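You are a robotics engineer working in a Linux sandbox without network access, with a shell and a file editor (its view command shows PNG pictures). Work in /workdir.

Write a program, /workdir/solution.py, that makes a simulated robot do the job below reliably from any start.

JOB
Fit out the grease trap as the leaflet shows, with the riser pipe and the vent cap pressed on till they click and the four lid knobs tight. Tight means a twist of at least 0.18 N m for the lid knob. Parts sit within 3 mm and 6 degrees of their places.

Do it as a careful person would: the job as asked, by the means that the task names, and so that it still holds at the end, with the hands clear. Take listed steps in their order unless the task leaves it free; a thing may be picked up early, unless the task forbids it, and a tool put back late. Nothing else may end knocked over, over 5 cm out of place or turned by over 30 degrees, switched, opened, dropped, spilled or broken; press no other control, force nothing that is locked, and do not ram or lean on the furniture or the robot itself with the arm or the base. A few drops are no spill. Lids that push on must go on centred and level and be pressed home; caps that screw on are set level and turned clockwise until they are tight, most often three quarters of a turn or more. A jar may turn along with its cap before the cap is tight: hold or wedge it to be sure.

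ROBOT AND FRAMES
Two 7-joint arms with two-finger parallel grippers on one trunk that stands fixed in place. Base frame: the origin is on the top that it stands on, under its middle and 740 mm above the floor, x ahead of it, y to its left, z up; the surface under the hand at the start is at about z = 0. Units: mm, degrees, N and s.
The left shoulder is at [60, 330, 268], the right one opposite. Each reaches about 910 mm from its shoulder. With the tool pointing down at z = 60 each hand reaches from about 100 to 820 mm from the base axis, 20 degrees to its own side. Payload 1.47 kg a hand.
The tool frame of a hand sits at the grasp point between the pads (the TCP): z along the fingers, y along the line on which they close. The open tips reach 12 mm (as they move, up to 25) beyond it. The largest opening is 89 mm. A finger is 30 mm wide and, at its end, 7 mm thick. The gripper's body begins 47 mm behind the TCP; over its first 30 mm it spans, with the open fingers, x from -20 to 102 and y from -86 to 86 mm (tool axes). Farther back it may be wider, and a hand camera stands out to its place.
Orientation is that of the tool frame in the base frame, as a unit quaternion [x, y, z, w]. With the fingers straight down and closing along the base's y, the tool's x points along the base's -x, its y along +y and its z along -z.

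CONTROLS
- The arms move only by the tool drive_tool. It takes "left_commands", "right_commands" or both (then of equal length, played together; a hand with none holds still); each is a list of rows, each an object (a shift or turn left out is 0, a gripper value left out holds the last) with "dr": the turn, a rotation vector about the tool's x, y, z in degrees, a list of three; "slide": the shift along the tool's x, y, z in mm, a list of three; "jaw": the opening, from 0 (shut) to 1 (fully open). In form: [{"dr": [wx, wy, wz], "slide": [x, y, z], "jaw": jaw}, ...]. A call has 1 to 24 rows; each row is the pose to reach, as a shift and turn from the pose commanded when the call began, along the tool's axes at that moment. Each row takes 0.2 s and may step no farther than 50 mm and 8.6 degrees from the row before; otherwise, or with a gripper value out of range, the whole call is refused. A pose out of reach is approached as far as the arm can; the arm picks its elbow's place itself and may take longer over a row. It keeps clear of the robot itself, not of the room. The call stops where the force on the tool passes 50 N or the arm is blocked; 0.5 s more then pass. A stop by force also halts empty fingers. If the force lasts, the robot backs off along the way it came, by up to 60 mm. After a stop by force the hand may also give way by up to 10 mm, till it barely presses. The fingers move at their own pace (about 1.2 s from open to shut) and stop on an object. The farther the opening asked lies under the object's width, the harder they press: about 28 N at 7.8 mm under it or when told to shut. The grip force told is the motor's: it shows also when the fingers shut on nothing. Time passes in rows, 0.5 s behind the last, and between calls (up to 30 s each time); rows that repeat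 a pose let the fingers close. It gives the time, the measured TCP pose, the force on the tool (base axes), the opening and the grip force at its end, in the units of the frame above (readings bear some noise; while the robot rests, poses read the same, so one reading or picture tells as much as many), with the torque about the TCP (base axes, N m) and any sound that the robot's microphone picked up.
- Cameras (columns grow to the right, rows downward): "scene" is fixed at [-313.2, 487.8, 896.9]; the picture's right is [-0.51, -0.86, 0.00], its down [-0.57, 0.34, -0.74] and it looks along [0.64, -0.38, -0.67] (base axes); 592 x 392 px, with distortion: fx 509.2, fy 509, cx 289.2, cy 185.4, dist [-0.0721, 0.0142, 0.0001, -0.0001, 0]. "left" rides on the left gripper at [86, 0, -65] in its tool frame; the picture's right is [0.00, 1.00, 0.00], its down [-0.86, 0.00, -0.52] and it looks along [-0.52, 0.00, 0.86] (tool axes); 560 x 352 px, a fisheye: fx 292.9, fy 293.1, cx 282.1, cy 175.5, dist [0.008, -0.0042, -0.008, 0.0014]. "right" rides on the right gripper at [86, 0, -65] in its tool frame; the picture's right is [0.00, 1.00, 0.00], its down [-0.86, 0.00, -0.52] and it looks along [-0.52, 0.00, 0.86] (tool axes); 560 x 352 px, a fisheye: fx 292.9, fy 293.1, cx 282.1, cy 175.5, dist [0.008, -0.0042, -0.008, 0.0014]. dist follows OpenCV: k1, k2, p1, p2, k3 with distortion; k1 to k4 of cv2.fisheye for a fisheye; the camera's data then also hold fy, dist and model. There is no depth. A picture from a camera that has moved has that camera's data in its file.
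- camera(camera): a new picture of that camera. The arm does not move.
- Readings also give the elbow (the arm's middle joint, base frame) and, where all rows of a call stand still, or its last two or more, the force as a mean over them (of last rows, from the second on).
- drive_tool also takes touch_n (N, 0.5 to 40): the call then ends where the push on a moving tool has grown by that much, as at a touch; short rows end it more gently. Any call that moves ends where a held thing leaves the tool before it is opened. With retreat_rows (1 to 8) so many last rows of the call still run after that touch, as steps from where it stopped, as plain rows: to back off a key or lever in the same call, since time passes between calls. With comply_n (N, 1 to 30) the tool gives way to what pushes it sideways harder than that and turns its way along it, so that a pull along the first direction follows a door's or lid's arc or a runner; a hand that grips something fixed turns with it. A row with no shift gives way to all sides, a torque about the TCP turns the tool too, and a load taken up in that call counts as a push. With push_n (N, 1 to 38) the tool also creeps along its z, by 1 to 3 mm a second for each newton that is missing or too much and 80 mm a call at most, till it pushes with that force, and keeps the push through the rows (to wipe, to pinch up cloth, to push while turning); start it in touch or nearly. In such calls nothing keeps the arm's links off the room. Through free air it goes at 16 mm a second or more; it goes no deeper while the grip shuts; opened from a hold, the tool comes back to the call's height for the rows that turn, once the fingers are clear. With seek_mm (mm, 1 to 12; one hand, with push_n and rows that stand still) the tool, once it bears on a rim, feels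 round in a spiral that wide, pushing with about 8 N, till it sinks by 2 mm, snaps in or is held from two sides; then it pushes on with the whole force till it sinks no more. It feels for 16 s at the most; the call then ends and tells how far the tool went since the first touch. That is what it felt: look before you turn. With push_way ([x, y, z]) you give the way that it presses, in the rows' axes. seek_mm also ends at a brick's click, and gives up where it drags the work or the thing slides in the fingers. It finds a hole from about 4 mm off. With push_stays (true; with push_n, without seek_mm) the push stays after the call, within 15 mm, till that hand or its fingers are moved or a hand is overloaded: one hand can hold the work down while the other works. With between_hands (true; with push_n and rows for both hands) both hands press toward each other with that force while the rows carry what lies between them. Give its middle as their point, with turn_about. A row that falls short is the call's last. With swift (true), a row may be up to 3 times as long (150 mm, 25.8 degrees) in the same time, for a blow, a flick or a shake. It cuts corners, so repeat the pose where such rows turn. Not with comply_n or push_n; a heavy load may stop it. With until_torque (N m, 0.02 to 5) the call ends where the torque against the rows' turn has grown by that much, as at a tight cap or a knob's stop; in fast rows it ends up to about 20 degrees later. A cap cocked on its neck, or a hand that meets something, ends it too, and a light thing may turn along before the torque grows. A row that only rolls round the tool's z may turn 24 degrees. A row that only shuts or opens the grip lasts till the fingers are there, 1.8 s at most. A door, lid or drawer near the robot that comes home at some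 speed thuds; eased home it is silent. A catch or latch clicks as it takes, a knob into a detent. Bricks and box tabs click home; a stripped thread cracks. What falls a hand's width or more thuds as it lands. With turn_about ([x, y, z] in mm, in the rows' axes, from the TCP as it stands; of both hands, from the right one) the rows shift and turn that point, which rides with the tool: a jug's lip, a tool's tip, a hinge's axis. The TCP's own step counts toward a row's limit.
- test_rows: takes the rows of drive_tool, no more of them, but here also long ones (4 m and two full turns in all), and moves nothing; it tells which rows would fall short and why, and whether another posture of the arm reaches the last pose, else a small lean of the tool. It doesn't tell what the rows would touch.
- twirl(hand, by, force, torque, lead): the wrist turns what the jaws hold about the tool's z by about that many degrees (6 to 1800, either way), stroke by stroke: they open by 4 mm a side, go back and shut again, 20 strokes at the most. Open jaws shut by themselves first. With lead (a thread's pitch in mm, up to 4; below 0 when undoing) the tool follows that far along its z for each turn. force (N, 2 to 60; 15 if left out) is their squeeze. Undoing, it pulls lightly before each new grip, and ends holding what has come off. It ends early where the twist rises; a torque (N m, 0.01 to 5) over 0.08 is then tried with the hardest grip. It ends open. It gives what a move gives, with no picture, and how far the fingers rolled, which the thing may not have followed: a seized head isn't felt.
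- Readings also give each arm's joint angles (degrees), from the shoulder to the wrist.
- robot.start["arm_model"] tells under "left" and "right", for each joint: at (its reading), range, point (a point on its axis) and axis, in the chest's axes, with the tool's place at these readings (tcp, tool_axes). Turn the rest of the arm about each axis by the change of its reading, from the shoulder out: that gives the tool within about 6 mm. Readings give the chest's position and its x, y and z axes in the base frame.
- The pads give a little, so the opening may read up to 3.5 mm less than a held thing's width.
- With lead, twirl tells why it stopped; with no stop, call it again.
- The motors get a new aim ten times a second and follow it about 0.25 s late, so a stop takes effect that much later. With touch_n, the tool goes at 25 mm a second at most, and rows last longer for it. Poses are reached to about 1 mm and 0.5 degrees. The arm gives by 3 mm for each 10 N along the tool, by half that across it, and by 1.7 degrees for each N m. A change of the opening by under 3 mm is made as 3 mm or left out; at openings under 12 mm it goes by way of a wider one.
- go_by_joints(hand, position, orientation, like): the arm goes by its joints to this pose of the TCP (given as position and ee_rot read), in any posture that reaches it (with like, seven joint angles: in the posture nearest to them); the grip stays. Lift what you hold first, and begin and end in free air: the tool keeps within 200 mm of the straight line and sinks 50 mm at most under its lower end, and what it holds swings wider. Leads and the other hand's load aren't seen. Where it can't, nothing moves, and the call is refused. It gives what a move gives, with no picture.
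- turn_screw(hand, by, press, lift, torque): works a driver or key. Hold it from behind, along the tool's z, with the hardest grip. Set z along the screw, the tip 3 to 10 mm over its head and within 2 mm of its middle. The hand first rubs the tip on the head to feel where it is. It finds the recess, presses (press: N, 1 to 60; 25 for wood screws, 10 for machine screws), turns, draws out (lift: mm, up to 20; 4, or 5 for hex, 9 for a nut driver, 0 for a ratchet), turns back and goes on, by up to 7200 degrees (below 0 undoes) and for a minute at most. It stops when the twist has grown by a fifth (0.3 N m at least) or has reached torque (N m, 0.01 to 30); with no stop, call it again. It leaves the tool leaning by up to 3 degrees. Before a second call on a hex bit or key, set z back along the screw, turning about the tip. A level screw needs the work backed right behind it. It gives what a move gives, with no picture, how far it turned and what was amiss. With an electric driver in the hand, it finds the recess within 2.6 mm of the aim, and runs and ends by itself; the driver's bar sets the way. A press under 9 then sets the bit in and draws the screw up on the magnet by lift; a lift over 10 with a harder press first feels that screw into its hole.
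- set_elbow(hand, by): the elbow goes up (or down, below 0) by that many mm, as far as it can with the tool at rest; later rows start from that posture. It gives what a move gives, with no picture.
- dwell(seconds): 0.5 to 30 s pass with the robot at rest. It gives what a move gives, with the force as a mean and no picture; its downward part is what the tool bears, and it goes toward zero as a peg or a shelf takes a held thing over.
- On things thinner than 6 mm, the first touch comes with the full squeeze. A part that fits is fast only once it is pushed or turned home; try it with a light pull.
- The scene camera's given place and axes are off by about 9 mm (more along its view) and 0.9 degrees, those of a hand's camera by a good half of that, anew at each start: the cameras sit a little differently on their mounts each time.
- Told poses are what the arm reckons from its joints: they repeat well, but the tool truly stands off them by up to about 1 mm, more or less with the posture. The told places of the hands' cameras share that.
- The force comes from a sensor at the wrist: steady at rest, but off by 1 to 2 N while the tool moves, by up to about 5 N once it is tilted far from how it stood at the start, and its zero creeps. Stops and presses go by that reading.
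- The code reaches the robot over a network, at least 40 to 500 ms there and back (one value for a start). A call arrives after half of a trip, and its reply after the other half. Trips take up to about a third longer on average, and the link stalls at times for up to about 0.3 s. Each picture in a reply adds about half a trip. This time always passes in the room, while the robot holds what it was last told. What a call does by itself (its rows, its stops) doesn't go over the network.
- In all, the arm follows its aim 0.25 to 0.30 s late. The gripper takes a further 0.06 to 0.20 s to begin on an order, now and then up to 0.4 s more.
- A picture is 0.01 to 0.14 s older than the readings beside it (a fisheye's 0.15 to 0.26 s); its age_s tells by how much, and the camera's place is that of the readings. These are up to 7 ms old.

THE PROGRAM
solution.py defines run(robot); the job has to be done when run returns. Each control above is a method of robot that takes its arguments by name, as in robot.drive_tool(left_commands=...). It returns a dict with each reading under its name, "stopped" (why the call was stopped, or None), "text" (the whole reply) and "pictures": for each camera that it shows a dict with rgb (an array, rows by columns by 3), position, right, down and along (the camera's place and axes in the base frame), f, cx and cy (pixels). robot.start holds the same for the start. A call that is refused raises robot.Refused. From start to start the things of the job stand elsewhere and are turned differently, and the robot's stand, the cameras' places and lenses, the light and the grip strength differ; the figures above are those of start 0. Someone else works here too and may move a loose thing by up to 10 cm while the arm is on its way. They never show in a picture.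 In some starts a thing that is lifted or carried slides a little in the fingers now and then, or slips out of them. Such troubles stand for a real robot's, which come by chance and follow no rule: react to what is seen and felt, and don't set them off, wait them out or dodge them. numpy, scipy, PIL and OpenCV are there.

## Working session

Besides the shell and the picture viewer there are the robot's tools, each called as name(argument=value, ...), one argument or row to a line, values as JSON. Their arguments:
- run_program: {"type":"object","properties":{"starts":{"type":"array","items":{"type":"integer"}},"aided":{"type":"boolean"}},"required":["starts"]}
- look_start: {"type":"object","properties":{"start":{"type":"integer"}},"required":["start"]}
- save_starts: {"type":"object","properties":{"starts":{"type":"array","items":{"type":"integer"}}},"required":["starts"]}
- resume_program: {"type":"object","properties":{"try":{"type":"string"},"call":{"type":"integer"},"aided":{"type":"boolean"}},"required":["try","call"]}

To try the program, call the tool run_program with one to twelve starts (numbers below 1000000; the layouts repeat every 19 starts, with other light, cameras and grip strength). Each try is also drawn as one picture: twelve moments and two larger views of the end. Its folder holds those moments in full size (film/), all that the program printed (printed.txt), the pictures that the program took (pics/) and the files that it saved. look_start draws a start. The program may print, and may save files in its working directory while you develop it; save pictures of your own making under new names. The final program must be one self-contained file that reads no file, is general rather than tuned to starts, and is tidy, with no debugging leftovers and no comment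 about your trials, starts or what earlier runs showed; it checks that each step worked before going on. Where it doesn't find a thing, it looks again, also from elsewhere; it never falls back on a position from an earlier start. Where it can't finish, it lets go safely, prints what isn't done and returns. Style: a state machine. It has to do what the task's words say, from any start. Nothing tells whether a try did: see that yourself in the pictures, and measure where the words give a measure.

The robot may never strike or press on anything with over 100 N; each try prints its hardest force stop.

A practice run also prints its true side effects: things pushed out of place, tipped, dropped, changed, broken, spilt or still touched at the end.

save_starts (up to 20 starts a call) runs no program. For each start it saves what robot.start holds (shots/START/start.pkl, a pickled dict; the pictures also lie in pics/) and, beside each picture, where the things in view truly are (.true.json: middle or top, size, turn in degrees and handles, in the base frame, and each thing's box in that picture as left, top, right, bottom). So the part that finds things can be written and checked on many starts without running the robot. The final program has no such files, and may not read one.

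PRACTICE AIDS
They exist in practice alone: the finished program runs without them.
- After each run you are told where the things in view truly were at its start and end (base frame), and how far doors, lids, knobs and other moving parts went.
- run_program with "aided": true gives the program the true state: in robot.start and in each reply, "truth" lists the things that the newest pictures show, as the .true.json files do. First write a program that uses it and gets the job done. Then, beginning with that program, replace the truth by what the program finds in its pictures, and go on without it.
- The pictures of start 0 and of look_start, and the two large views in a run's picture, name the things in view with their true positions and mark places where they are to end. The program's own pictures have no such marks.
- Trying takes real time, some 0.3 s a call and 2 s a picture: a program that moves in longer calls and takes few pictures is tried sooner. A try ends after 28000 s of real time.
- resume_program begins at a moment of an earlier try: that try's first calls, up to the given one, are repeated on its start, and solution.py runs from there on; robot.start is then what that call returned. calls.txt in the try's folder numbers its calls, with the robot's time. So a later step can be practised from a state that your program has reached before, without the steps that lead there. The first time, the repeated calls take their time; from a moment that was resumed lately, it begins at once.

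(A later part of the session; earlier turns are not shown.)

```bash
cd /workdir; cat src/f_parts* src/h_scene*
```

```text
# ---------------------------------------------------------------------------
# The parts of the grease trap
# ---------------------------------------------------------------------------

FLOOR, RIM = 11.3, 118.0                    # heights in the tank, whose x runs from inlet to outlet
STUDS = [(100, 85), (-100, -85), (100, -85), (-100, 85)]
STUD_TOP = 134.0
STUB_X, STUB_TOP = 90.0, 68.5
SLOT_X = {"inlet baffle": -45.0, "outlet baffle": 50.0}
BASKET_X = -86.0
LID_THICKNESS = 3.0
VENT_X, VENT_TOP = 90.0, 17.5
RAILS = [box((x - 7, x + 7), (s * 66, s * 72), (FLOOR, 110)) for x in SLOT_X.values() for s in (-1, 1)]


def frame_of(outer, inner, z):
    """Four boxes that make a rectangular frame."""
    return ([box(outer[0], (s * inner[1], s * outer[1]), z) for s in (-1, 1)]
            + [box((s * inner[0], s * outer[0]), outer[1], z) for s in (-1, 1)])


def tank_model():
    studs = [cylinder(2.7, (RIM, STUD_TOP), x, y) for x, y in STUDS]
    solids = (frame_of((135, 96), (122, 72), (RIM - 3, RIM)) + frame_of((125, 75), (122, 72), (0, RIM)) + studs
              + [box(124, 74, (0, FLOOR - 1.2)), cylinder(14, (50, STUB_TOP), STUB_X), cylinder(18, (FLOOR, 54), STUB_X),
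                 rod((-155, 0, 85), (-124, 0, 85), 20), rod((124, 0, 36), (155, 0, 36), 20)])
    edges = [rectangle(135, 95.8, RIM), rectangle(121.9, 71.9, RIM), ring(11.7, STUB_TOP, STUB_X)]
    bands = [(apply(shift(x, 0, z) @ turn(y=90), ring(21, 0)[:, :3]), colour)
             for x, z, colour in ((-146, 85, "red"), (146, 36, "blue"))]
    return Model("tank", solids, np.vstack(edges), studs, bands)


def lid_model():
    bar = box(44, 5.5, (29.5, 39))
    solids = [box(135, 96, (0, LID_THICKNESS)), bar, cylinder(11, (0, VENT_TOP - 1), VENT_X)]
    solids += [cylinder(4, (0, 30), x) for x in (-38, 38)]
    edges = [rectangle(134.7, 95.8, LID_THICKNESS), wireframe(bar), ring(8.1, VENT_TOP, VENT_X, count=24)]
    edges += [ring(3.5, LID_THICKNESS, x, y, 12) for x, y in STUDS]
    return Model("lid", solids, np.vstack(edges), marks=[(ring(3.5, VENT_TOP, VENT_X, count=12)[:, :3], "dark")])


def closed_tank_model():
    tank, lid = tank_model(), lid_model()
    on_rim = shift(z=RIM)
    edges = placed(on_rim, lid.edges[:-12 * len(STUDS)])
    tips = [ring(2.7, STUD_TOP, x, y, 10) for x, y in STUDS]
    return Model("closed tank", tank.solids + moved(lid.solids, on_rim), np.vstack([edges, *tips]), tank.barrels, tank.marks)


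def baffle_model(name, height):
    grip, plate = box(5.7, 27.2, (height - 16, height)), box(1.5, 70.7, (0, height - 16))
    corners = [line((-0.8, y, z), (0.8, y, z), 0.2) for y in (-70.7, 70.7) for z in (0, height - 16)]
    ends = [line((-4, y, z), (4, y, z), 1) for y in (-27.2, 27.2) for z in (height - 16, height)]
    return Model(name, [grip, plate], np.vstack([wireframe(grip, 2.5), wireframe(plate, 5), *corners, *ends]), painted=1)


def basket_model():
    bar = box(5.8, 62.7, (89, 101))
    solids = frame_of((33, 63), (30, 60), (0, 70)) + [box(33, 63, (0, 3)), bar]
    solids += [box(5.8, (s * 60, s * 63), (70, 95)) for s in (-1, 1)]
    edges = [wireframe(box(33, 63, (0, 70)), 4), rectangle(29.8, 59.8, 70), rectangle(5.7, 62.5, 101, 3)]
    return Model("basket", solids, np.vstack(edges))


def riser_model():
    barrels = [cylinder(18.7, (16, 52)), cylinder(19.7, (0, 16))]
    edges = [ring(18.7, 52), ring(15, 52), ring(19.7, 0), ring(15.5, 0)]
    return Model("riser", barrels, np.vstack(edges), barrels)


def knob_model():
    barrels = [cylinder(14.3, (8.5, 20)), cylinder(7.2, (0, 8.5))]
    edges = [ring(14.3, 20), ring(14.3, 8.5), ring(7.2, 0, count=16), ring(5.3, 20, count=24)]
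    return Model("knob", barrels, np.vstack(edges), barrels)


def cap_model():
    barrel = cylinder(14.9, (0, 16))
    return Model("cap", [barrel, cylinder(7, (16, 18.5))], np.vstack([ring(14.9, 16), ring(14.9, 0), ring(11.5, 0)]), [barrel])


def leaflet_model():
    """The leaflet's stand; its origin is the middle of the front foot, and it leans back along x."""
    lean = turn(y=28)
    solids = [box((0, 3), 210, (0, 300)).moved(lean), box((20, 193), 210, (0, 35)), box((70, 193), 210, (0, 130)),
              box((110, 170), 210, (0, 205))]
    edges = [line((0, -210, 0.5), (0, 210, 0.5), 6)] + [line((0, y, 0), (0, y, 300), 6) for y in (-210, 210)]
    return Model("leaflet", solids, placed(lean, np.vstack(edges)))


MODELS = {model.name: model for model in (
    tank_model(), closed_tank_model(), lid_model(), baffle_model("inlet baffle", 102),
    baffle_model("outlet baffle", 98), basket_model(), riser_model(), knob_model(), cap_model(), leaflet_model())}


ROUND = 24
SLIGHT = (0, -15, 15, -30, 30)
HALFWAY = (-45, -60, 45, 60)
STEEP = (-75, -90, 75, 90)
ACROSS = (-75, -90, -105, -120, 75, 90, 105, 120)


@dataclass(eq=False)
class Grip:
    """A way to hold a part: the tool's pose in the part's frame."""
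    tool: np.ndarray
    width: float
    lean: float
    cost: float
    room: float = FULL_OPENING      # how far the fingers can open there without meeting the part


def grips(height, bite, width, leans, yaws=(0,), corner=0.0, aside=(0,), cost=0.0):
    """Grips about the point at that height on the part's axis, with the finger tips bite mm beyond it.

    A leaning hand holds up to corner mm nearer to its fingers' lower edge, to keep that off the ground."""
    found = []
    for lean, yaw, x in itertools.product(leans, yaws, aside):
        offset = shift(x=x - corner * np.sin(np.radians(lean)), z=bite - tip_depth(width))
        found.append(Grip(tool_pose((0, 0, height), yaw, lean) @ offset, width, lean, cost + abs(lean) / 10 + abs(x) / 4))
    return found


def bar_grips(height, width, yaws):
    """Grips on a handle: a deep one holds best, a shallow one needs less room."""
    return grips(height, 20, width, SLIGHT[:1], yaws) + grips(height, 8, width, SLIGHT, yaws, cost=1.5)


def baffle_grips(height):
    """Grips on the handle's faces and, for a baffle that has fallen over, on its ends or its edges."""
    found = bar_grips(height, 12, (90,)) + grips(height, 5, 54, SLIGHT, cost=14) + side_grips(height, 16, -1.2, (0, -24, 24))
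    for leans, bite, corner, cost in (((-45, -52), 2.2, -16.5, 4), ((-60,), 3, -15, 4), ((45,), 2.2, -17.5, 8), ((60,), 3, -15, 8),
                                      ((-90, 90), 3.5, 9.5, 0), ((-120, 120), 3, 15, 0), ((-135, 135), 2.2, 17.5, 0),
                                      ((-110, 110), 3, 16.5, 3)):
        found += grips(height, bite, 54, leans, corner=corner, cost=cost)
    return found


def side_grips(height, width, bite, aside=(0,), room=FULL_OPENING, roll=0.0):
    """Grips that close along the axis of a part that lies, about the point at that height on it."""
    return [Grip(shift(z=height) @ turn(z=roll) @ turn(y=90) @ turn(z=yaw) @ shift(x=x, z=bite - tip_depth(width)),
                 width, 90, 10 + abs(x) / 5, room) for yaw, x in itertools.product((90, -90), aside)]


@dataclass
class Part:
    """How a part is held and where it goes."""
    seats: list                     # its poses in the tank's frame
    entry: float                    # how high above its seat it first meets the trap
    slack: float                    # how high above its seat it may come to rest before it is fastened
    symmetry: int                   # how many turns about its z count as the same
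    grips: list
    rests: list                     # groups of attitudes in which it can be set down, the most useful first
    leans: tuple = (-90, 90)        # the range of the grips that may take it to its seat
    releases: tuple = (0,)          # how high above its seat it may be let go, to slide home in its guides


STANDING = [np.eye(4)]
UPRIGHT = turned(np.eye(4), 4, 180)

PARTS = {
    "riser": Part([shift(STUB_X, 0, 54)], STUB_TOP - 54, 12.5, ROUND,
                  grips(40, 20, 37, SLIGHT[:1]) + grips(40, 10, 37, SLIGHT, cost=1.5)
                  + grips(35, 7, 37, HALFWAY) + grips(35, 10, 37, STEEP)
                  + grips(42, 5, 37, ACROSS, cost=2) + grips(14, 5, 39, ACROSS, cost=2) + grips(10, 8, 39, (180,))
                  + grips(54, 5, 37, ACROSS + (-60, 60), cost=5) + grips(-2, 5, 39, ACROSS + (-135, 135), cost=5)
                  + side_grips(26, 52, 8, (0, -10, 10)), [STANDING, turned(on_side(52, 19.7), 4)], (-15, 15)),
    "inlet baffle": Part([shift(SLOT_X["inlet baffle"], 0, FLOOR)], RIM - FLOOR, 2.5, 2, baffle_grips(94),
                         [turned(on_side(102, 4, 87.2), 8)], (-60, 30), (0, 15, 30)),
    "outlet baffle": Part([shift(SLOT_X["outlet baffle"], 0, FLOOR)], RIM - FLOOR, 2.5, 2, baffle_grips(90),
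                          [turned(on_side(98, 4, 87.1), 8)], (-60, 30), (0, 15, 30)),
    "basket": Part([shift(BASKET_X, 0, FLOOR)], RIM - FLOOR, 2.5, 2, bar_grips(97, 12, (90,)) + side_grips(96.5, 12, 6, room=19),
                   [UPRIGHT, turned(on_side(101, 33), 8)], (-30, 30)),
    "lid": Part([shift(z=RIM)], STUD_TOP - RIM, 2.5, 1, bar_grips(34, 11, (0, 180)), [UPRIGHT]),
    "knob": Part([shift(x, y, RIM + LID_THICKNESS) for x, y in STUDS], STUD_TOP - RIM - LID_THICKNESS, 7.0, ROUND,
                 grips(14, 9, 27, SLIGHT[:1]) + grips(14, 5, 27, SLIGHT[1:] + HALFWAY + STEEP, corner=5)
                 + grips(14, 4, 27, SLIGHT[:3], aside=(-7, 7))
                 + grips(14, 3, 27, (30, 38, -52, -60, 60) + ACROSS, cost=2) + grips(14, 3, 27, (180,))
                 + grips(14, 2.2, 27, (128,), corner=-16) + side_grips(10, 20, 5, (0, -8, 8))
                 + side_grips(10, 20, 2, (-1, 1), roll=4.5),
                 [STANDING, turned(on_side(20, 14.3), 4), turned(on_side(20, 22), 4)]),
    "cap": Part([shift(VENT_X, 0, RIM + 6)], VENT_TOP - 6, 5.0, ROUND,
                grips(10, 6, 30, SLIGHT[:1]) + grips(10, 4, 30, SLIGHT[1:] + HALFWAY + STEEP, corner=5)
                + grips(9, 3, 30, ACROSS + (180,), cost=2)
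                + grips(6.5, 4, 30, (128,), corner=-8) + side_grips(9.25, 18.5, 5, (0, -8, 8)),
                [STANDING, turned(on_side(18.5, 14.9), 4), turned(on_side(18.5, 19), 4)]),
}


# ---------------------------------------------------------------------------
# What is known of the table
# ---------------------------------------------------------------------------

BOARD_TOP = 8.0
STAND = ([cylinder(radius, z, 60, y) for y in (-330, 330) for radius, z in ((50, (0, 330)), (64, (0, 12)))]
         + [cylinder(48, (0, 85)), box((-100, 75), 30, (80, 110)), cylinder(17, (0, 900), -42)])
STOCK = {"tank": 1, "lid": 1, "leaflet": 1, "inlet baffle": 1, "outlet baffle": 1, "basket": 1, "riser": 1, "knob": 4, "cap": 1}


@dataclass(eq=False)
class Thing:
    model: Model
    pose: np.ndarray = None         # None while its place isn't known
    seat: np.ndarray = None         # its pose in the tank's frame, once it is in its place
    done: bool = False
    certainty: float = 0.0          # the evidence that it lies that way round and not the other
    lost: bool = False              # it has fallen, and its pose only tells where to look first

    @property
    def name(self):
        return self.model.name

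    @property
    def part(self):
        return PARTS[self.name]

    @property
    def colour(self):
        return SIGNS[self.name][0].colour

    @property
    def centre(self):
        return apply(self.pose, self.model.middle)

    @property
    def solids(self):
        return moved(self.model.solids, self.pose)


def patches(mask, least_area, top):
    """Boxes of the given height over the larger patches of an overhead mask."""
    labels, count = ndimage.label(ndimage.binary_opening(mask, iterations=2))
    grid, found = plane_grid(0, CELL), []
    for label in range(1, count + 1):
        cells = grid[labels == label][:, :2]
        if len(cells) * CELL ** 2 > least_area:
            (x, y), (length, width), yaw = cv2.minAreaRect(cells.astype(np.float32))
            found.append(box(length / 2 + CELL / 2, width / 2 + CELL / 2, (0, top)).moved(flat(x, y, 0, yaw)))
    return found


class Scene:
    def __init__(self):
        self.things = [Thing(MODELS[name]) for name, count in STOCK.items() for _ in range(count)]
        self.tank = self.things[0]
        self.boards, self.racks = [], []
        self.clutter = [box((-60, 720), 960, (0, 135)), box((470, 720), 960, (0, 275))]     # until the table is surveyed
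        self.table = self.bare = np.zeros(plane_grid(0, CELL).shape[:2], bool)

    def named(self, name):
        return [thing for thing in self.things if thing.name == name]

    def solids(self, without=()):
        known = [thing for thing in self.things if thing.pose is not None and thing not in without]
        return STAND + self.racks + [solid for thing in known for solid in thing.solids]

    def obstacles(self, without=()):
        return self.solids(without) + self.clutter + ([] if self.tank.pose is None else moved(RAILS, self.tank.pose))

    def inland(self, points):
        """How far the points lie from the table's edge."""
        cells = plane_grid(0, CELL)[self.table][:, :2]
        return np.minimum(points[..., :2] - cells.min(axis=0), cells.max(axis=0) - points[..., :2]).min(axis=-1)

    def ground(self, point):
        if self.tank.pose is not None and box(122, 72, 999).moved(self.tank.pose).distance(point) < 0:
            return FLOOR
        on_board = any(board.distance(np.r_[point[:2], 1]) < 0 for board in self.boards)
        return BOARD_TOP if on_board else 0.0

    def depth(self, thing, T):
        """How far a part would reach into the ground at T."""
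        foot = min(apply(T, thing.model.skin), key=lambda point: point[2])
        return max(0.0, self.ground(foot) - foot[2]) * (thing.name in PARTS)

    def close_tank(self):
        """From here on the tank, its lid and what is under the lid count as one thing."""
        self.tank.model = MODELS["closed tank"]
        self.things = [thing for thing in self.things if thing.seat is None]

    def put(self, thing, T):
        """Notes a thing's pose; what sits in the tank goes with the tank."""
        thing.pose = T
        for other in self.things if thing is self.tank else ():
            if other.seat is not None:
                other.pose = T @ other.seat

    def neighbours(self, thing):
        """The loose parts around a thing, the nearest first."""
        apart = {other: clearance(apply(other.pose, other.model.skin), thing.solids, 140) for other in self.things
                 if other is not thing and other.name in PARTS and other.pose is not None and other.seat is None}
        return sorted((other for other in apart if apart[other] < 140), key=apart.get)

    def free_seats(self, thing):
        taken = [other.seat[:2, 3] for other in self.named(thing.name) if other.seat is not None and other is not thing]
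        return [seat for seat in thing.part.seats if all(np.linalg.norm(seat[:2, 3] - xy) > 20 for xy in taken)]

    def map_table(self, views):
        """Finds the table's extent, its bare wood, the green boards and any cloth on it."""
        masks = [view.clear_pixels(STAND) for view in views]
        grid = plane_grid(0, CELL)
        share, seen = overhead(views, masks, ["wood", "green", "orange"], 0)
        evidence = (share - 0.45) * seen
        across = best_run(evidence[(grid[:, 0, 0] > -30) & (grid[:, 0, 0] < 220)].sum(axis=0))
        self.table = np.zeros(share.shape, bool)
        self.table[best_run(evidence[:, across].sum(axis=1)), across] = True
        shares = {colour: cv2.blur(overhead(views, masks, [colour], z)[0], (3, 3)) * self.table
                  for colour, z in (("wood", 0), ("green", BOARD_TOP), ("orange", 30))}
        self.bare = shares["wood"] + shares["green"] > 0.35
        self.boards = patches(shares["green"] > 0.4, 3000, BOARD_TOP)
        self.clutter = patches(shares["orange"] > 0.4, 2500, 90)

    def free_spots(self, thing, count=50):
        """Level places with room around the thing; the near, roomy ones far from the table's edge come first."""
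        grid = plane_grid(0, CELL)[::4, ::4]
        room = (ndimage.distance_transform_edt(self.bare) * CELL)[::4, ::4] + 30
        for solid in self.obstacles([thing]):
            room = np.minimum(room, np.min([solid.distance(grid + z * UP) for z in (4, 60, 115)], axis=0))
        for board in self.boards:
            outside = Solid(board.frame, board.half + 999 * UP).distance(grid)
            room, grid[outside < 0, 2] = np.minimum(room, np.abs(outside)), BOARD_TOP
        size, inland = thing.model.radius, self.inland(grid)
        worth = np.minimum(room - size, 50) + 0.3 * np.minimum(inland, 280) - 0.3 * np.linalg.norm(grid - thing.centre, axis=-1)
        worth[(room < size + 10) | (inland < max(110, size + 30)) | (grid[..., 0] < 130)] = -np.inf
        spots = []
        while len(spots) < count and np.isfinite(worth.max()):
            spots.append(grid[np.unravel_index(worth.argmax(), worth.shape)])
            worth[np.linalg.norm(grid - spots[-1], axis=-1) < 55] = -np.inf
        return spots
```

```bash
cd /workdir; cat src/l_eyes* src/k_move*
```

```text
# ---------------------------------------------------------------------------
# Looking
# ---------------------------------------------------------------------------

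# Poses of the left hand (x, y, z, yaw, pitch) that show its half of the table; the right one mirrors them.
SURVEYS = (
    [(300, 120, 380, 90, 0), (450, 0, 380, 180, 0), (470, 340, 380, 180, 0), (420, 680, 380, 200, 0),
     (280, 560, 380, 90, -15), (300, 480, 380, 270, -5), (330, 100, 380, 270, -15), (300, 200, 360, 35, -20)],
    [(260, -30, 320, 180, 0), (400, 60, 340, 300, -15), (520, 260, 340, 240, -15), (520, 520, 320, 150, -15),
     (330, 720, 320, 160, -10), (160, 680, 320, 260, 0), (360, 330, 320, 140, 0), (260, 140, 320, 140, 0)],
)
LEAST_SUPPORT, AMPLE_SUPPORT = 0.3, 0.5
MOST_DEPTH = 3.0                    # mm; how far into the ground a fit may put a part
FARTHER = 110.0                     # mm; how much farther off a hand looks for a thing that may be elsewhere
ROUND_PARTS = ("riser", "knob", "cap")


def colour_match(thing, T, views, others):
    """How much of what the views would show of the thing at T has its colour."""
    points, shares = apply(T, thing.model.paint), []
    for view in views:
        seen = points[view.sees(points, others)]
        if len(seen):
            shares.append(sample(view.share(thing.colour), view.project(seen)[None])[0])
    return float(np.concatenate(shares).mean()) if shares else 0.0


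def distance(thing, a, b):
    """How far the thing's farthest point lies apart in two poses, its symmetry aside."""
    if thing.name in ROUND_PARTS:
        ends = [(0, 0, 0), 2 * thing.model.middle]
        return float(np.linalg.norm(apply(a, ends) - apply(b, ends), axis=1).max())
    count = PARTS[thing.name].symmetry if thing.name in PARTS else 1
    return float(min(np.linalg.norm(apply(a @ turn(z=360 * k / count), thing.model.skin) - apply(b, thing.model.skin), axis=1).max()
                     for k in range(count)))


class Eyes:
    def __init__(self, mover):
        self.mover, self.planner, self.hands = mover, mover.planner, mover.hands
        self.scene = self.planner.scene
        self.surveys = 0

    @property
    def free_hands(self):
        return [hand for hand in self.hands if not hand.load]

    def survey(self):
        """Pictures of the whole table, from other places than the last time."""
        views = []
        for hand in sorted(self.free_hands, key=lambda hand: hand.parked):
            for x, y, z, yaw, pitch in SURVEYS[self.surveys % len(SURVEYS)]:
                tool = tool_pose((x, y * hand.arm.side, z), yaw * hand.arm.side, pitch)
                try:
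                    for posture in hand.arm.postures(tool)[:1]:
                        self.mover.go(hand, tool, posture)
                        hand.open_to(FULL_OPENING)
                        views.append(hand.look())
                except NoWay as why:
                    print(f"A view was left out: {why}")
        self.surveys += 1
        return views

    def settle(self, thing, guesses, views):
        """The best fit that one of the guesses leads to, and its support; it rests as guessed unless the views object."""
        others = self.scene.solids([thing])
        views = best_views(thing.model, guesses[0], views, others, 6)
        if not views:
            return guesses[0], 0.0
        fits = match(thing.model, guesses, views, others, PLANAR)
        if thing.name in PARTS:
            loose = match(thing.model, [T for T, _ in fits[:2]], views, others, FREE)[0]
            depth = self.scene.depth(thing, loose[0])
            if loose[1] > fits[0][1] + 0.1 and depth < MOST_DEPTH:
                return raised(loose[0], depth), loose[1]
        return fits[0]

    def candidates(self, thing, views, masks, region, count):
        """Poses that the thing may have in the views, as (worth, support, pose), the likeliest first."""
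        found = []
        for sign in SIGNS[thing.name]:
            for score, place in spot(sign, views, masks, BOARD_TOP / 2 * (thing.name in PARTS), region, count):
                ground = self.scene.ground(place[:3, 3]) * (thing.name in PARTS)
                place = raised(place, ground - place[2, 3])
                T, support = self.settle(thing, [place @ attitude for attitude in sign.attitudes], views)
                found.append((score * support, support, T))
        return sorted(found, key=lambda candidate: -candidate[0])

    def tumbled(self, thing, views, region):
        """The like for a thing that may lean or lie any way; it is found by its colour in space."""
        others, found = self.scene.solids([thing]), []
        for cloud in colour_clouds(thing.colour, views, others, region, 2) if thing.colour in VIVID else ():
            guesses = tumbled_poses(thing.model, cloud, views, others)
            for T, support in match(thing.model, guesses, views, others, TUMBLING)[:1]:
                found.append((0.6 * support * colour_match(thing, T, views, others), support - 0.08, T))
                centre = cloud.mean(axis=0)
                place = flat(*centre[:2], self.scene.ground(centre), bearing(T))
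                T, support = self.settle(thing, [place @ P for sign in SIGNS[thing.name] for P in sign.attitudes], views)
                found.append((0.6 * support * colour_match(thing, T, views, others), support, T))
        return found

    def in_trap(self, thing, views):
        """The like for a small, dull thing that has fallen into the tank or onto its lid; it is found by its edges."""
        tank, model, others = self.scene.tank, thing.model, self.scene.solids([thing])
        ground = tank.pose @ shift(z=FLOOR if tank.name == "tank" else RIM + LID_THICKNESS)
        length, radius = 2 * model.middle[2], model.barrels[0].half[0]
        shifts = plane_grid(0, 4, (-132, 133), (-92, 93)).reshape(-1, 3) @ ground[:3, :3].T
        shifts = shifts[np.min([solid.distance(ground[:3, 3] + shifts + 16 * UP) for solid in others], axis=0) > 10]
        poses = sweep(model, [ground @ T for T in round_attitudes(length, radius, 36)], shifts, views, others)
        fits = match(model, poses + [T @ on_side(length, length / 2, 180) for T in poses], views, others, PLANAR)
        shown = [sum(len(model.outline(T, view, others)) for view in views) / len(model.edges) for T, _ in fits]
        return [(0.5 * support * ramp(seen, 0, 1.5), support - 0.15, T) for (T, support), seen in zip(fits, shown)]

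    def take_stock(self):
        """Surveys the table, calibrates the cameras and notes where everything seems to be."""
        views = self.survey()
        for hand in self.hands:
            own = [view for view in views if view.camera is hand.camera]
            if len(own) < 4:
                raise Setback(f"the {hand.name} camera has too few views")
            calibrate(hand.camera, own)
        self.scene.map_table(views)
        masks = [view.clear_pixels(STAND) for view in views]
        for name, count in STOCK.items():
            things = self.scene.named(name)
            found = self.candidates(things[0], views, masks, self.scene.table, 2 * count)
            for thing, (worth, support, T) in zip(things, found):
                trace('stock', thing, (round(worth, 2), round(support, 2)), T=T)
                if worth > 0.1:
                    self.note(thing, T, best_views(thing.model, T, views, self.scene.solids(), 6))
                    masks = [mask * view.clear_pixels(thing.solids) for mask, view in zip(masks, views)]
        self.scene.racks = [box(10, 54, (0, 25)).moved(thing.pose) for thing in self.scene.things
                            if thing.name in SLOT_X and thing.pose is not None]

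    def look_at(self, thing, count=2, farther=0.0):
        views = []
        for _ in range(4):
            hand, vantages = self.planner.vantages(thing, self.free_hands, count - len(views), farther)
            try:
                for tool, posture in vantages:
                    self.mover.go(hand, tool, posture)
                    if farther:
                        hand.open_to(FULL_OPENING)
                    views.append(hand.look())
                break
            except NoWay as why:
                print(f"A view was left out: {why}")
        return views

    def inspect(self, thing):
        """Looks closely where the thing is thought to be, and around; tells whether it was found."""
        farther = FARTHER * thing.lost
        for _ in range(3):
            views = self.look_at(thing, 2 + bool(farther), farther)
            T = self.find_in(thing, views, 150 + farther) if views else None
            if T is None:
                if farther:
                    return False
                farther = FARTHER
                continue
            before = thing.centre
            self.note(thing, T, views)
            if farther:
                self.review(self.scene.neighbours(thing), views)
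            if np.linalg.norm(thing.centre - before) < 35 and not farther:
                break
            farther = 0.0
        return True

    def review(self, things, views):
        """Notes where things now lie that the views show to have been disturbed."""
        for thing in things:
            if self.refit(thing, views, 2 * SLIGHTLY) is None:
                T = self.find_in(thing, views, 130)
                if T is not None:
                    self.note(thing, T, views)

    def find_in(self, thing, views, radius):
        """The thing's pose in the views, within radius of where it is thought to be, or None."""
        others = self.scene.solids([thing])
        masks = [view.clear_pixels(others) for view in views]
        near = np.linalg.norm(plane_grid(0, CELL)[..., :2] - thing.centre[:2], axis=-1) < radius
        found = self.candidates(thing, views, masks, self.scene.table & near, 2)
        guesses = [thing.pose]
        if thing.lost and thing.name in PARTS and self.scene.tank.pose is not None:
            guesses += [self.scene.tank.pose @ raised(seat, height) for seat in self.scene.free_seats(thing)
                        for height in (0, thing.part.slack)]
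        for guess in guesses:
            T, support = self.settle(thing, [guess], views)
            found.append((0.6 * support * colour_match(thing, T, views, others), support, T))
        if thing.lost and thing.name in ("riser", "knob") and self.scene.tank.pose is not None:
            found += self.in_trap(thing, views)
        if thing.lost or max(support for _, support, _ in found) < AMPLE_SUPPORT:
            found += self.tumbled(thing, views, self.scene.table & near)
        trace('inspect', thing, [(round(w, 2), round(s, 2)) for w, s, _ in found], T=max(found, key=lambda candidate: candidate[0])[2])
        found = [(support * (1 if self.scene.depth(thing, T) < MOST_DEPTH else 0.7), T) for worth, support, T in found
                 if worth > 0.15 and support > LEAST_SUPPORT]
        return max(found, key=lambda fit: fit[0])[1] if found else None

    def search(self, thing):
        """Looks over the whole table for the thing, and closely at each likely place."""
        for _ in SURVEYS:
            views = self.survey()
            others = self.scene.solids([thing])
            masks = [view.clear_pixels(others) for view in views]
            places = [T for worth, _, T in self.candidates(thing, views, masks, self.scene.table, 4)[:4] if worth > 0.06]
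            if thing.colour in VIVID:
                clouds = colour_clouds(thing.colour, views, others, self.scene.table, 2)
                places[1:1] = [pose(cloud.mean(axis=0) - thing.model.middle) for cloud in clouds]
            for T in places:
                thing.pose, thing.certainty, thing.lost = T, 0.0, True
                if self.inspect(thing):
                    return True
        thing.pose = None
        return False

    def note(self, thing, T, views):
        """Takes a fitted pose into the scene; the views also tell which way round the thing lies."""
        if thing.name == "riser" or thing.model.marks:
            others = self.scene.solids([thing])
            if thing.name == "riser":
                axis, reversal, evidence = 2, END_FOR_END, socket_evidence(T, views, others)
            else:
                axis, reversal, evidence = 0, HALF_TURN, mark_evidence(thing.model, T, views, others)
            agreement = 0.0 if thing.pose is None else T[:3, axis] @ thing.pose[:3, axis]
            certainty = min(thing.certainty, 4) * np.sign(agreement) * (abs(agreement) > 0.8) + evidence
            T, thing.certainty = T @ reversal if certainty < 0 else T, abs(certainty)
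            trace('way', thing, (round(evidence, 1), round(thing.certainty, 1)), T=T)
        self.scene.put(thing, T)
        thing.lost = False

    def refit(self, thing, views, freedom):
        """The thing's pose refined in the views, or None where they don't show it there."""
        others = self.scene.solids([thing])
        T, support = fit_pose(thing.model, thing.pose, views, freedom, (8, 5, 3, 2, 2), others)
        colour = colour_match(thing, T, views, others)
        trace('refit', thing, (round(support, 2), round(colour, 2), round(distance(thing, T, thing.pose), 1)), T=T)
        least = LEAST_SUPPORT * (0.6 if thing.colour == "black" else 1)     # black on black shows few edges
        return T if support > least and support * colour > 0.17 else None

    def refit_tank(self, views):
        """Refines the tank's pose, if the views take in enough of it."""
        tank = self.scene.tank
        if sum(len(tank.model.outline(tank.pose, view, self.scene.solids([tank]))) for view in views) < 30:
            return
        T = self.refit(tank, views, SLIGHTLY)
        if T is None:
            raise TankMoved("the tank is no longer where it was")
        self.scene.put(tank, T)

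    def refit_load(self, hand, view):
        """Measures how the load sits in the fingers, where it may have slid down or swung."""
        bare = View(view.camera, view.rgb, view.tool, view.opening)
        spin = 0 if hand.load.name in ROUND_PARTS else 1
        pads, others = view.tool @ shift(z=12), self.scene.solids([hand.load])

        def best(guesses, freedom):
            return max((fit_pose(hand.load.model, T, [bare], freedom, (7, 4, 2.5, 2), others, view.tool[:3, :3]) for T in guesses),
                       key=lambda fit: fit[1])

        slid = best([raised(view.tool @ hand.load_pose, -drop) for drop in (0, 4, 8, 12, 16)], (1.5, 1, 5, 0, 0, spin))
        swung = best([pads @ turn(y=angle) @ inv(pads) @ slid[0] for angle in (0, -4, 4, -9, 9, -16, 16)], (5, 1, 5, spin, 5, spin))
        T, support = swung if swung[1] > slid[1] + 0.09 else slid
        trace('load', hand.load, [(round(s, 2), (np.r_[(inv(view.tool) @ P @ pose(hand.load.model.middle))[:3, 3] - (hand.load_pose @ pose(hand.load.model.middle))[:3, 3], rotvec(inv(view.tool) @ P @ inv(hand.load_pose))]).round(1).tolist()) for P, s in (slid, swung)], T=T)
        if support > LEAST_SUPPORT:
            hand.load_pose = inv(view.tool) @ T


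class Mover:
    """Takes the hands through free air; only one is out at a time."""

    def __init__(self, planner):
        self.planner, self.hands = planner, planner.hands

    def go(self, hand, goal, posture):
        for other in self.hands:
            if other is not hand:
                self.park(other)
        hand.parked = False
        self.travel(hand, goal, posture)

    def park(self, hand):
        if not hand.parked:
            self.travel(hand, hand.arm.rest_pose, REST)
            hand.parked = True

    def travel(self, hand, goal, posture):
        """Goes by the joints, and by another route where the robot refuses one."""
        hand.rise()
        tried = 0
        for _ in range(4):
            route = next(itertools.islice(self.planner.routes(hand, posture), tried, None), None)
            if route and self.follow(hand, route, goal):
                return
            tried = 0 if self.unfold(hand) else tried + 1
        self.planner.refused.append((hand, goal))
        raise NoWay(f"there is no clear way for the {hand.name} hand")

    def unfold(self, hand):
        """Takes a hand that is drawn in close to the robot straight ahead into the open; tells whether it did."""
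        way = np.array([150.0, 0, 0])
        if hand.joints[3] < 135 or hand.tool[0, 3] > 220 or not self.planner.has_room(hand, way):
            return False
        hand.move(pose(way) @ hand.aim, 25)
        trace('unfolded', hand, (hand.stopped, hand.joints.round()))
        hand.arrival = hand.tool
        if hand.stopped not in ("", OUT_OF_REACH):
            raise Setback(f"the {hand.name} hand was stopped on its way: {hand.stopped}")
        return True

    def follow(self, hand, route, goal):
        legs = [q for a, b in zip([hand.joints, *route], route) for q in hand.arm.legs(a, b)]
        for q in legs:
            try:
                hand.swing(goal if q is legs[-1] else hand.arm.forward(q)[0][0], q)
            except hand.robot.Refused:
                trace('refused', hand, (hand.joints.round(), np.round(q)))
                return False
            if "force" in hand.stopped or "blocked" in hand.stopped:
                self.planner.refused.append((hand, goal))
                hand.arrival = raised(hand.tool, 60)
                raise Bump(f"the {hand.name} hand ran into something: {hand.stopped}")
            if hand.stopped:
                raise Setback(f"the {hand.name} hand was stopped on its way: {hand.stopped}")
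        return True
```

```bash
cd /workdir; cat src/g_find* src/i_hand*
```

```text
# ---------------------------------------------------------------------------
# Finding things
# ---------------------------------------------------------------------------

CELL = 3.0
VIVID = ("red", "yellow", "blue")


@dataclass
class Sign:
    """How a thing in one attitude shows from above: a patch of colour at some height."""
    colour: str
    height: float
    half: tuple                     # half the patch's length and width, or its radius
    attitudes: list                 # the thing's poses that give this patch, seen from its middle on the ground


def round_attitudes(length, radius, count=8):
    return [np.eye(4), on_side(length, length / 2, 180)] + turned(on_side(length, radius), count)


def roughly(*attitudes):
    return [turn(z=yaw) @ T for T in attitudes for yaw in (0, -4, 4, -8, 8)]


SIGNS = {
    "tank": [Sign("grey", RIM, (135, 96), [np.eye(4)])],
    "closed tank": [Sign("grey", RIM + LID_THICKNESS, (135, 96), [np.eye(4)])],
    "lid": [Sign("grey", 17, (135, 96), [shift(z=10), np.eye(4)])],
    "leaflet": [Sign("paper", 0, (45, 210), turned(shift(x=-45), 2))],
    "inlet baffle": [Sign("red", 98, (7, 27), roughly(np.eye(4))),
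                     Sign("red", 9, (9, 27), roughly(*turned(on_side(2 * 94, 6.1, 87.2), 2)))],
    "outlet baffle": [Sign("blue", 94, (7, 27), roughly(np.eye(4))),
                      Sign("blue", 9, (9, 27), roughly(*turned(on_side(2 * 90, 6.1, 87.1), 2)))],
    "basket": [Sign("yellow", 60, (34, 64), roughly(np.eye(4), *turned(on_side(70, 33), 2)))],
    "riser": [Sign("grey", 20, (27, 20), turned(on_side(52, 19.3), 2)),
              Sign("grey", 45, (21,), [np.eye(4), on_side(52, 26, 180)])],
    "knob": [Sign("black", 14, (15,), round_attitudes(20, 13.5))],
    "cap": [Sign("blue", 12, (16,), round_attitudes(19, 15))],
}


def overhead(views, masks, colours, z):
    """The mean share of the colours on the plane at height z, and how well each cell was seen."""
    grid = plane_grid(z, CELL)
    total, weight = np.zeros((2,) + grid.shape[:2], np.float32)
    for view, mask in zip(views, masks):
        eye = view.eye[:3, 3]
        near = np.hypot(grid[..., 0] - eye[0], grid[..., 1] - eye[1]) < 2.3 * (eye[2] - z)
        if not near.any():
            continue
        window = tuple(slice(k.min(), k.max() + 1) for k in np.nonzero(near))
        pixels = view.project(grid[window])
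        seen = ramp(sample(mask, pixels), 0.8, 1) * ramp(unit(eye - grid[window])[..., 2], 0.4, 0.8)
        seen *= view.camera.covers(pixels)
        total[window] += seen * sample(sum(view.share(colour) for colour in colours), pixels)
        weight[window] += seen
    return total / (weight + 1e-3), np.minimum(weight, 1)


def best_run(values):
    """The slice with the largest sum."""
    sums = np.r_[0, np.cumsum(values)]
    end = np.argmax(sums - np.minimum.accumulate(sums))
    return slice(np.argmin(sums[:end + 1]), end)


def patch_kernels(half, yaw, border):
    """The inside of a patch and a border around it, on the overhead grid."""
    n = int((np.linalg.norm(half) + 1.5 * border + 3) / CELL)
    cells = np.stack(np.mgrid[-n:n + 1, -n:n + 1, 0:1], axis=-1)[:, :, 0] * CELL
    shape = cylinder(half[0], (-999, 999)) if len(half) == 1 else box(*half, 999).moved(turn(z=yaw))
    distance = shape.distance(cells)
    inside = ramp(distance, 1, -2) * (distance > -2 * border)
    around = ramp(distance, 0, 3) * (distance < border + 2)
    return [(kernel / kernel.sum()).astype(np.float32) for kernel in (inside, around)]


def spot(sign, views, masks, ground, region, count):
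    """The likeliest places of a sign, as pairs of a score and the pose of the patch's middle on the ground."""
    share, seen = overhead(views, masks, [sign.colour], ground + sign.height)
    small = max(sign.half) < 40
    yaws = [0] if len(sign.half) == 1 else np.arange(0, 180, 10 if small else 4)
    scores = []
    for yaw in yaws:
        inside, around = ([cv2.filter2D(image, -1, kernel, borderType=cv2.BORDER_CONSTANT) for image in (share * seen, seen)]
                          for kernel in patch_kernels(sign.half, yaw, 8 if small else 14))
        scores.append(inside[0] / np.maximum(inside[1], 0.6) - (around[0] + 0.02) / (around[1] + 0.04))
    best, which = np.max(scores, axis=0) * region, np.argmax(scores, axis=0)
    grid, places = plane_grid(ground, CELL), []
    while len(places) < count and best.max() > 0.25:
        cell = np.unravel_index(best.argmax(), best.shape)
        places.append((float(best[cell]), flat(*grid[cell], yaws[which[cell]])))
        best[np.linalg.norm(grid - grid[cell], axis=-1) < 1.7 * max(sign.half)] = 0
    return places


def view_worth(model, T, view, others):
    """Grows with how many of the model's edges the view shows, and how large."""
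    pixels = view.project(apply(T, model.outline(T, view, others)[:, :3])).astype(np.float32)
    return len(pixels) * np.sqrt(cv2.contourArea(cv2.convexHull(pixels))) if len(pixels) > 2 else 0.0


def best_views(model, T, views, others, count):
    worth = [view_worth(model, T, view, others) for view in views]
    return [views[k] for k in np.argsort(worth)[::-1][:count] if worth[k] > 0.25 * max(worth)]


def match(model, guesses, views, others, freedom):
    """Fits each guess; gives the pairs of pose and support, the best first."""
    def ranked(poses, reaches):
        fits = [fit_pose(model, T, views, freedom, reaches, others) for T in poses]
        if model.name in ("knob", "cap"):
            fits = [(T, support * (0.6 if end_evidence(model, T, views, others) < 0 else 1)) for T, support in fits]
        return sorted(fits, key=lambda fit: -fit[1])

    return ranked([T for T, _ in ranked(guesses, (7, 4))[:4]], (3, 2, 2))


END_FOR_END = shift(z=52) @ turn(y=180)
HALF_TURN = turn(z=180)


def mark_evidence(model, T, views, others):
    """Positive where the model's marks show as at T, negative where they show as with it turned half round."""
    evidence = 0.0
    for view, (marks, colour), (sign, P) in itertools.product(views, model.marks, ((1, T), (-1, T @ HALF_TURN))):
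        points = apply(P, marks)
        points = points[view.sees(points, others) & view.sees(points, moved(model.solids, P), -1.0)]
        if len(points) > 3:
            evidence += 2 * sign * float(sample(view.share(colour), view.project(points)[None]).mean())
    return evidence


def end_evidence(model, T, views, others):
    """Positive where a knob shows its brass insert at the top of T, or a cap its hollow at the foot; negative if reversed."""
    barrel, evidence = model.barrels[0].moved(T), 0.0
    for view in views:
        facing = 90 - angle_between(view.eye[:3, 3] - barrel.frame[:3, 3], T[:3, 2])
        rings = [ring(radius, np.sign(facing) * barrel.half[2])[:, :3] for radius in (3, 4.5, 6, 9.5, 13.2)]
        points = apply(barrel.frame, rings)
        if abs(facing) > 25 and view.sees(points.reshape(-1, 3), others).mean() > 0.9:
            tones = sample(view.tones, view.project(points))
            brass = np.ptp(np.percentile(tones[:4] @ (1, 1, -2), (30, 92))) - 0.27
            smooth = 0.25 - np.mean(tones[4] - tones[3])
            evidence += np.sign(facing) * np.clip(10 * (brass if model.name == "knob" else smooth), -1, 2)
    return evidence


def socket_evidence(T, views, others):
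    """Positive where the riser's wide socket lies at the foot of T, negative where it lies at the top.

    The socket shows by its width and by the thin line of its step."""
    widths, lines = [], []
    for view in views:
        eye = apply(inv(T), view.eye[:3, 3])
        if not 27 < angle_between(eye - (0, 0, 26), UP) < 153:
            continue
        swell = []
        for zone in ((2, 14), (38, 50)):
            edges = flanks(cylinder(19.2, zone), eye, 1.0)
            points, outward = apply(T, edges[:, :3]), unit(edges[:, :3] * (1, 1, 0)) @ T[:3, :3].T
            found, normal, strength = search_edges(view, view.tones, placed(T, edges), 4)
            pixels = view.project(points)
            offset = np.sum((found - pixels) * normal, axis=1) / np.sum((view.project(points + outward) - pixels) * normal, axis=1)
            offset[~view.sees(points, others) | (strength < 0.15)] = np.nan
            swell.append([np.nanmedian(side) if np.isfinite(side).sum() > 4 else np.nan for side in offset.reshape(2, -1)])
        widths.append(np.clip(np.sum(np.subtract(*swell)) / 2, -1, 1))
        contrast = []
        for z in (16, 36):
            arc = ring(19.2, z, count=90)[:, :3]
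            arc = arc[(np.sum(unit(arc * (1, 1, 0)) * unit(eye - arc), axis=1) > 0.25) & view.sees(apply(T, arc), others)]
            if len(arc) < 10:
                break
            strips = apply(T, arc[:, None] + np.arange(-4, 4.1, 0.25)[:, None] * UP)
            profile = sample(view.tones, view.project(strips)).mean(axis=(0, 2))
            contrast.append(np.abs(2 * profile[6:-6] - profile[:-12] - profile[12:]).max())
        if len(contrast) == 2:
            lines.append(np.clip((contrast[0] - contrast[1]) / 0.08, -1, 1))
    return float(np.nansum(widths) + np.sum(lines))


# ---------------------------------------------------------------------------
# Finding a thing that has fallen and may lie any way
# ---------------------------------------------------------------------------

def sweep(model, attitudes, shifts, views, others, count=10):
    """The poses, out of all the attitudes at all the shifts, along whose outlines the views show most edges."""
    scores = np.zeros((len(attitudes), len(shifts)))
    for view in views:
        down, right = np.gradient(view.tones.mean(axis=-1))
        grain = np.dstack([down ** 2 - right ** 2, -2 * right * down]) / (right ** 2 + down ** 2 + 0.04 ** 2)[..., None]
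        grain = cv2.GaussianBlur(grain, (0, 0), 1.2) * view.clear_pixels(others, apply(attitudes[0], model.middle)[2])[..., None]
        for score, T in zip(scores, attitudes):
            edges = placed(T, model.edges_toward(apply(inv(T), view.eye[:3, 3])))[::2]
            pixels = view.project(edges[:, :3] + shifts[:, None])
            u, v = unit(view.project(edges[:, :3] + edges[:, 3:] + shifts[:, None]) - pixels).transpose(2, 0, 1)
            score += np.sum(sample(grain, pixels) * np.dstack([u * u - v * v, 2 * u * v]), axis=2).mean(axis=1)
    poses = []
    for _ in range(count):
        attitude, place = np.unravel_index(scores.argmax(), scores.shape)
        poses.append(pose(shifts[place]) @ attitudes[attitude])
        scores[:, np.linalg.norm(shifts - shifts[place], axis=1) < 9] = -np.inf
    return poses


def colour_clouds(colour, views, others, region, count):
    """Clouds of points over the region that have the colour in the views that see them, the largest first."""
    grid = plane_grid(0, CELL)[::2, ::2] + np.arange(3, 200, 2 * CELL)[:, None, None, None] * UP
    inside = np.broadcast_to(region[::2, ::2], grid.shape[:3]).copy()
    points, shares = grid[inside], []
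    for view in views:
        pixels = view.project(points)
        column, row = np.clip(pixels, 0, view.camera.size - 1).round().astype(int).T
        shares.append(view.camera.covers(pixels) & (cv2.blur(view.share(colour), (3, 3))[row, column] > 0.4))
    kept = np.sum(shares, axis=0) > 1
    seen = np.array([view.sees(points[kept], others) for view in views])
    votes = (np.array(shares)[:, kept] & seen).sum(axis=0)
    apart = np.min([solid.distance(points[kept]) for solid in others], axis=0) > 2
    kept[kept] = apart & (votes > 1) & (votes > 0.75 * seen.sum(axis=0))
    inside[inside] = kept
    labels, _ = ndimage.label(inside, np.ones((3, 3, 3)))
    sizes = np.bincount(labels[inside], minlength=1)
    return [grid[labels == label] for label in np.argsort(-sizes)[:count] if sizes[label] > 5]


WAYS = ring(1, 0, count=16)[:, :2]


def extent(view, colour, cloud):
    """How far the patch of colour that shows the cloud reaches in each of the ways, or None without such a patch."""
    labels, _ = ndimage.label(cv2.blur(view.share(colour), (3, 3)) > 0.4)
    column, row = view.project(cloud[view.sees(cloud)]).round().astype(int).T
    hits = np.bincount(labels[row, column], minlength=1)
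    hits[0] = 0
    pixels = np.argwhere((hits > 0.1 * len(cloud))[np.minimum(labels, len(hits) - 1)] & (labels < len(hits)))
    return (pixels[:, ::-1] @ WAYS.T).max(axis=0) if len(pixels) else None


def fill_patches(model, T, patches, others):
    """Moves the model from T until its painted part fills the patches, pairs of a view and an extent.

    Gives the pose and the mean miss in pixels."""
    points = np.vstack([solid.skin(8 if solid.round else 200) for solid in model.solids[:model.painted]])
    for _ in range(8):
        frame = pose(apply(T, points).mean(axis=0))
        trials = np.array([apply(frame @ twist(six) @ inv(frame) @ T, points) for six in np.vstack([np.zeros(6), np.eye(6)])])
        misses = []
        for view, reach in patches:
            spread = view.project(trials) @ WAYS.T
            miss = spread.max(axis=1) - reach
            misses.append(miss * ((miss[0] < 0) | view.sees(trials[0], others)[spread[0].argmax(axis=0)]))
        misses = np.hstack(misses)
        J = (misses[1:] - misses[0]).T
        weighted = J.T / np.hypot(1, misses[0] / 3)
        T = frame @ twist(-np.linalg.solve(weighted @ J + 0.3 * np.eye(6), weighted @ misses[0])) @ inv(frame) @ T
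    return T, np.abs(misses[0]).mean()


def tumbled_poses(model, cloud, views, others):
    """Poses in which the model would fill a cloud of its colour."""
    colour, centre = SIGNS[model.name][0].colour, cloud.mean(axis=0)
    patches = [patch for patch in ((view, extent(view, colour, cloud)) for view in views) if patch[1] is not None]
    if len(patches) < 2:
        return []
    if model.barrels:
        attitudes = [pose(rotation=T[:3, :3]) for sign in SIGNS[model.name] for T in sign.attitudes]
    else:
        length = np.linalg.svd(cloud - centre, full_matrices=False)[2][0]
        along = pose(rotation=Rotation.align_vectors([length], [(0, 1, 0)])[0].as_matrix())
        attitudes = [along @ turn(y=roll) for roll in range(0, 360, 10)]
    middle = (model.paint.min(axis=0) + model.paint.max(axis=0)) / 2
    fits = [fill_patches(model, pose(centre) @ T @ pose(-middle), patches, others) for T in attitudes]
    fits = [fit for fit in fits if apply(fit[0], model.skin)[:, 2].min() > -15]
    return [T for T, miss in fits if miss < min(6, 1.5 * min(fit[1] for fit in fits) + 0.5)]


# ---------------------------------------------------------------------------
# Driving one hand
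# ---------------------------------------------------------------------------

OUT_OF_REACH = "the pose is out of reach"


class Setback(Exception):
    """A step went wrong in a way that a fresh look and a new plan may mend."""


class NoWay(Setback):
    """A hand can't get to a pose."""


class TankMoved(Setback):
    """The tank has to be found anew."""


class Bump(TankMoved):
    """A hand has run into something, which may have moved."""


class Hand:
    def __init__(self, robot, name):
        self.robot, self.name = robot, name
        self.arm = Arm(robot.start, name)
        self.camera = Camera(robot.start["pictures"][name])
        self.parked = False
        self.load = None            # the thing in the fingers
        self.load_pose = None       # its pose in the tool's frame
        self.clicks = 0             # how many clicks its calls have heard
        self.trail = []             # the postures through which it came, the latest first
        self.read(robot.start)
        self.aim = self.tool        # the pose last commanded, from which rows count
        self.arrival = self.tool    # the pose in free air from which it went down

    def read(self, reply):
        def reading(key):
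            return np.array(reply[f"{self.name}_{key}"], float)

        self.tool = pose(reading("position"), Rotation.from_quat(reading("ee_rot")).as_matrix())
        self.joints, self.opening = reading("joint angles"), float(reading("opening"))
        self.force, self.moment = reading("ft_force"), reading("moment")
        self.stopped = reply.get("stopped") or ""
        self.clicks += any(sound in str(reply.get("heard")) for sound in ("snap", "click"))

    @property
    def load_solids(self):
        return moved(self.load.model.solids, self.load_pose) if self.load else []

    def skin(self, step):
        return hand_skin(self.opening, step, (self.load.model, self.load_pose) if self.load else None)

    def drive(self, rows, **options):
        self.read(self.robot.drive_tool(**{f"{self.name}_commands": rows}, **options))
        if self.stopped or "push_n" in options:
            self.aim = self.tool
        else:
            self.aim = self.aim @ twist([*rows[-1].get("slide", (0, 0, 0)), *rows[-1].get("dr", (0, 0, 0))])

    def move(self, goal, step=35.0, **options):
        """Goes straight to goal; tells whether it got there."""
        for _ in range(2):
            start = self.aim
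            slide, dr = (inv(start) @ goal)[:3, 3], rotvec(inv(start) @ goal)
            count = int(np.clip(np.ceil(max(np.linalg.norm(slide) / step, np.linalg.norm(dr) / 6)), 1, 24))
            self.drive([{"slide": list(slide * k / count), "dr": list(dr * k / count)} for k in range(1, count + 1)], **options)
            if self.stopped:
                share = np.clip((inv(start) @ self.tool)[:3, 3] @ slide / (slide @ slide + 1e-9), 0, 1)
                on_line = start @ twist(share * np.r_[slide, dr])
                self.aim = on_line if self.is_at(on_line) else self.tool
                return False
            if self.is_at(goal):
                return True
            self.aim = self.tool
        self.stopped = OUT_OF_REACH
        return False

    def is_at(self, T):
        return np.linalg.norm(self.tool[:3, 3] - T[:3, 3]) < 2.5

    def push_down(self, force, rows=5, way=(0, 0, 0), **options):
        """Presses downward for so many rows, and meanwhile goes along way."""
        slides = np.linspace(np.zeros(3), np.dot(way, self.aim[:3, :3]), rows + 1)[1:]
        self.drive([{"slide": list(slide)} for slide in slides], push_n=force, push_way=list(-self.aim[2, :3]), **options)

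    def swing(self, goal, posture):
        reply = self.robot.go_by_joints(hand=self.name, position=list(goal[:3, 3]), like=list(posture),
                                        orientation=list(Rotation.from_matrix(goal[:3, :3]).as_quat()))
        self.trail = [self.joints, *self.trail[:3]]
        self.read(reply)
        self.aim = self.arrival = self.tool if self.stopped else goal

    def rise(self):
        """Goes straight up to the height at which it arrived; where the arm can't, it draws back along the fingers."""
        for _ in range(3):
            height = self.arrival[2, 3] - self.aim[2, 3]
            if height < 3 or self.move(raised(self.aim, height)):
                return
            if self.stopped != OUT_OF_REACH:
                raise Setback(f"the {self.name} hand was stopped on its way up: {self.stopped}")
            if self.arrival[2, 3] - self.aim[2, 3] < 30:
                break
            self.move(self.aim @ shift(z=-20), 10, touch_n=6)
        self.arrival = self.tool

    def twirl(self, **options):
        """Tells whether the turning ended at the twist asked for."""
        self.read(self.robot.twirl(hand=self.name, **options))
        self.aim = self.tool
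        return "torque" in self.stopped

    def open_to(self, opening):
        if abs(opening - self.opening) > 1.5 or opening == 0:
            self.drive([{"jaw": float(np.clip(opening / FULL_OPENING, 0, 1))}])

    def rest(self):
        self.read(self.robot.dwell(seconds=0.5))

    def look(self):
        self.rest()
        rgb = self.robot.camera(camera=self.name)["pictures"][self.name]["rgb"]
        return View(self.camera, rgb, self.tool, self.opening, self.load_solids)
```

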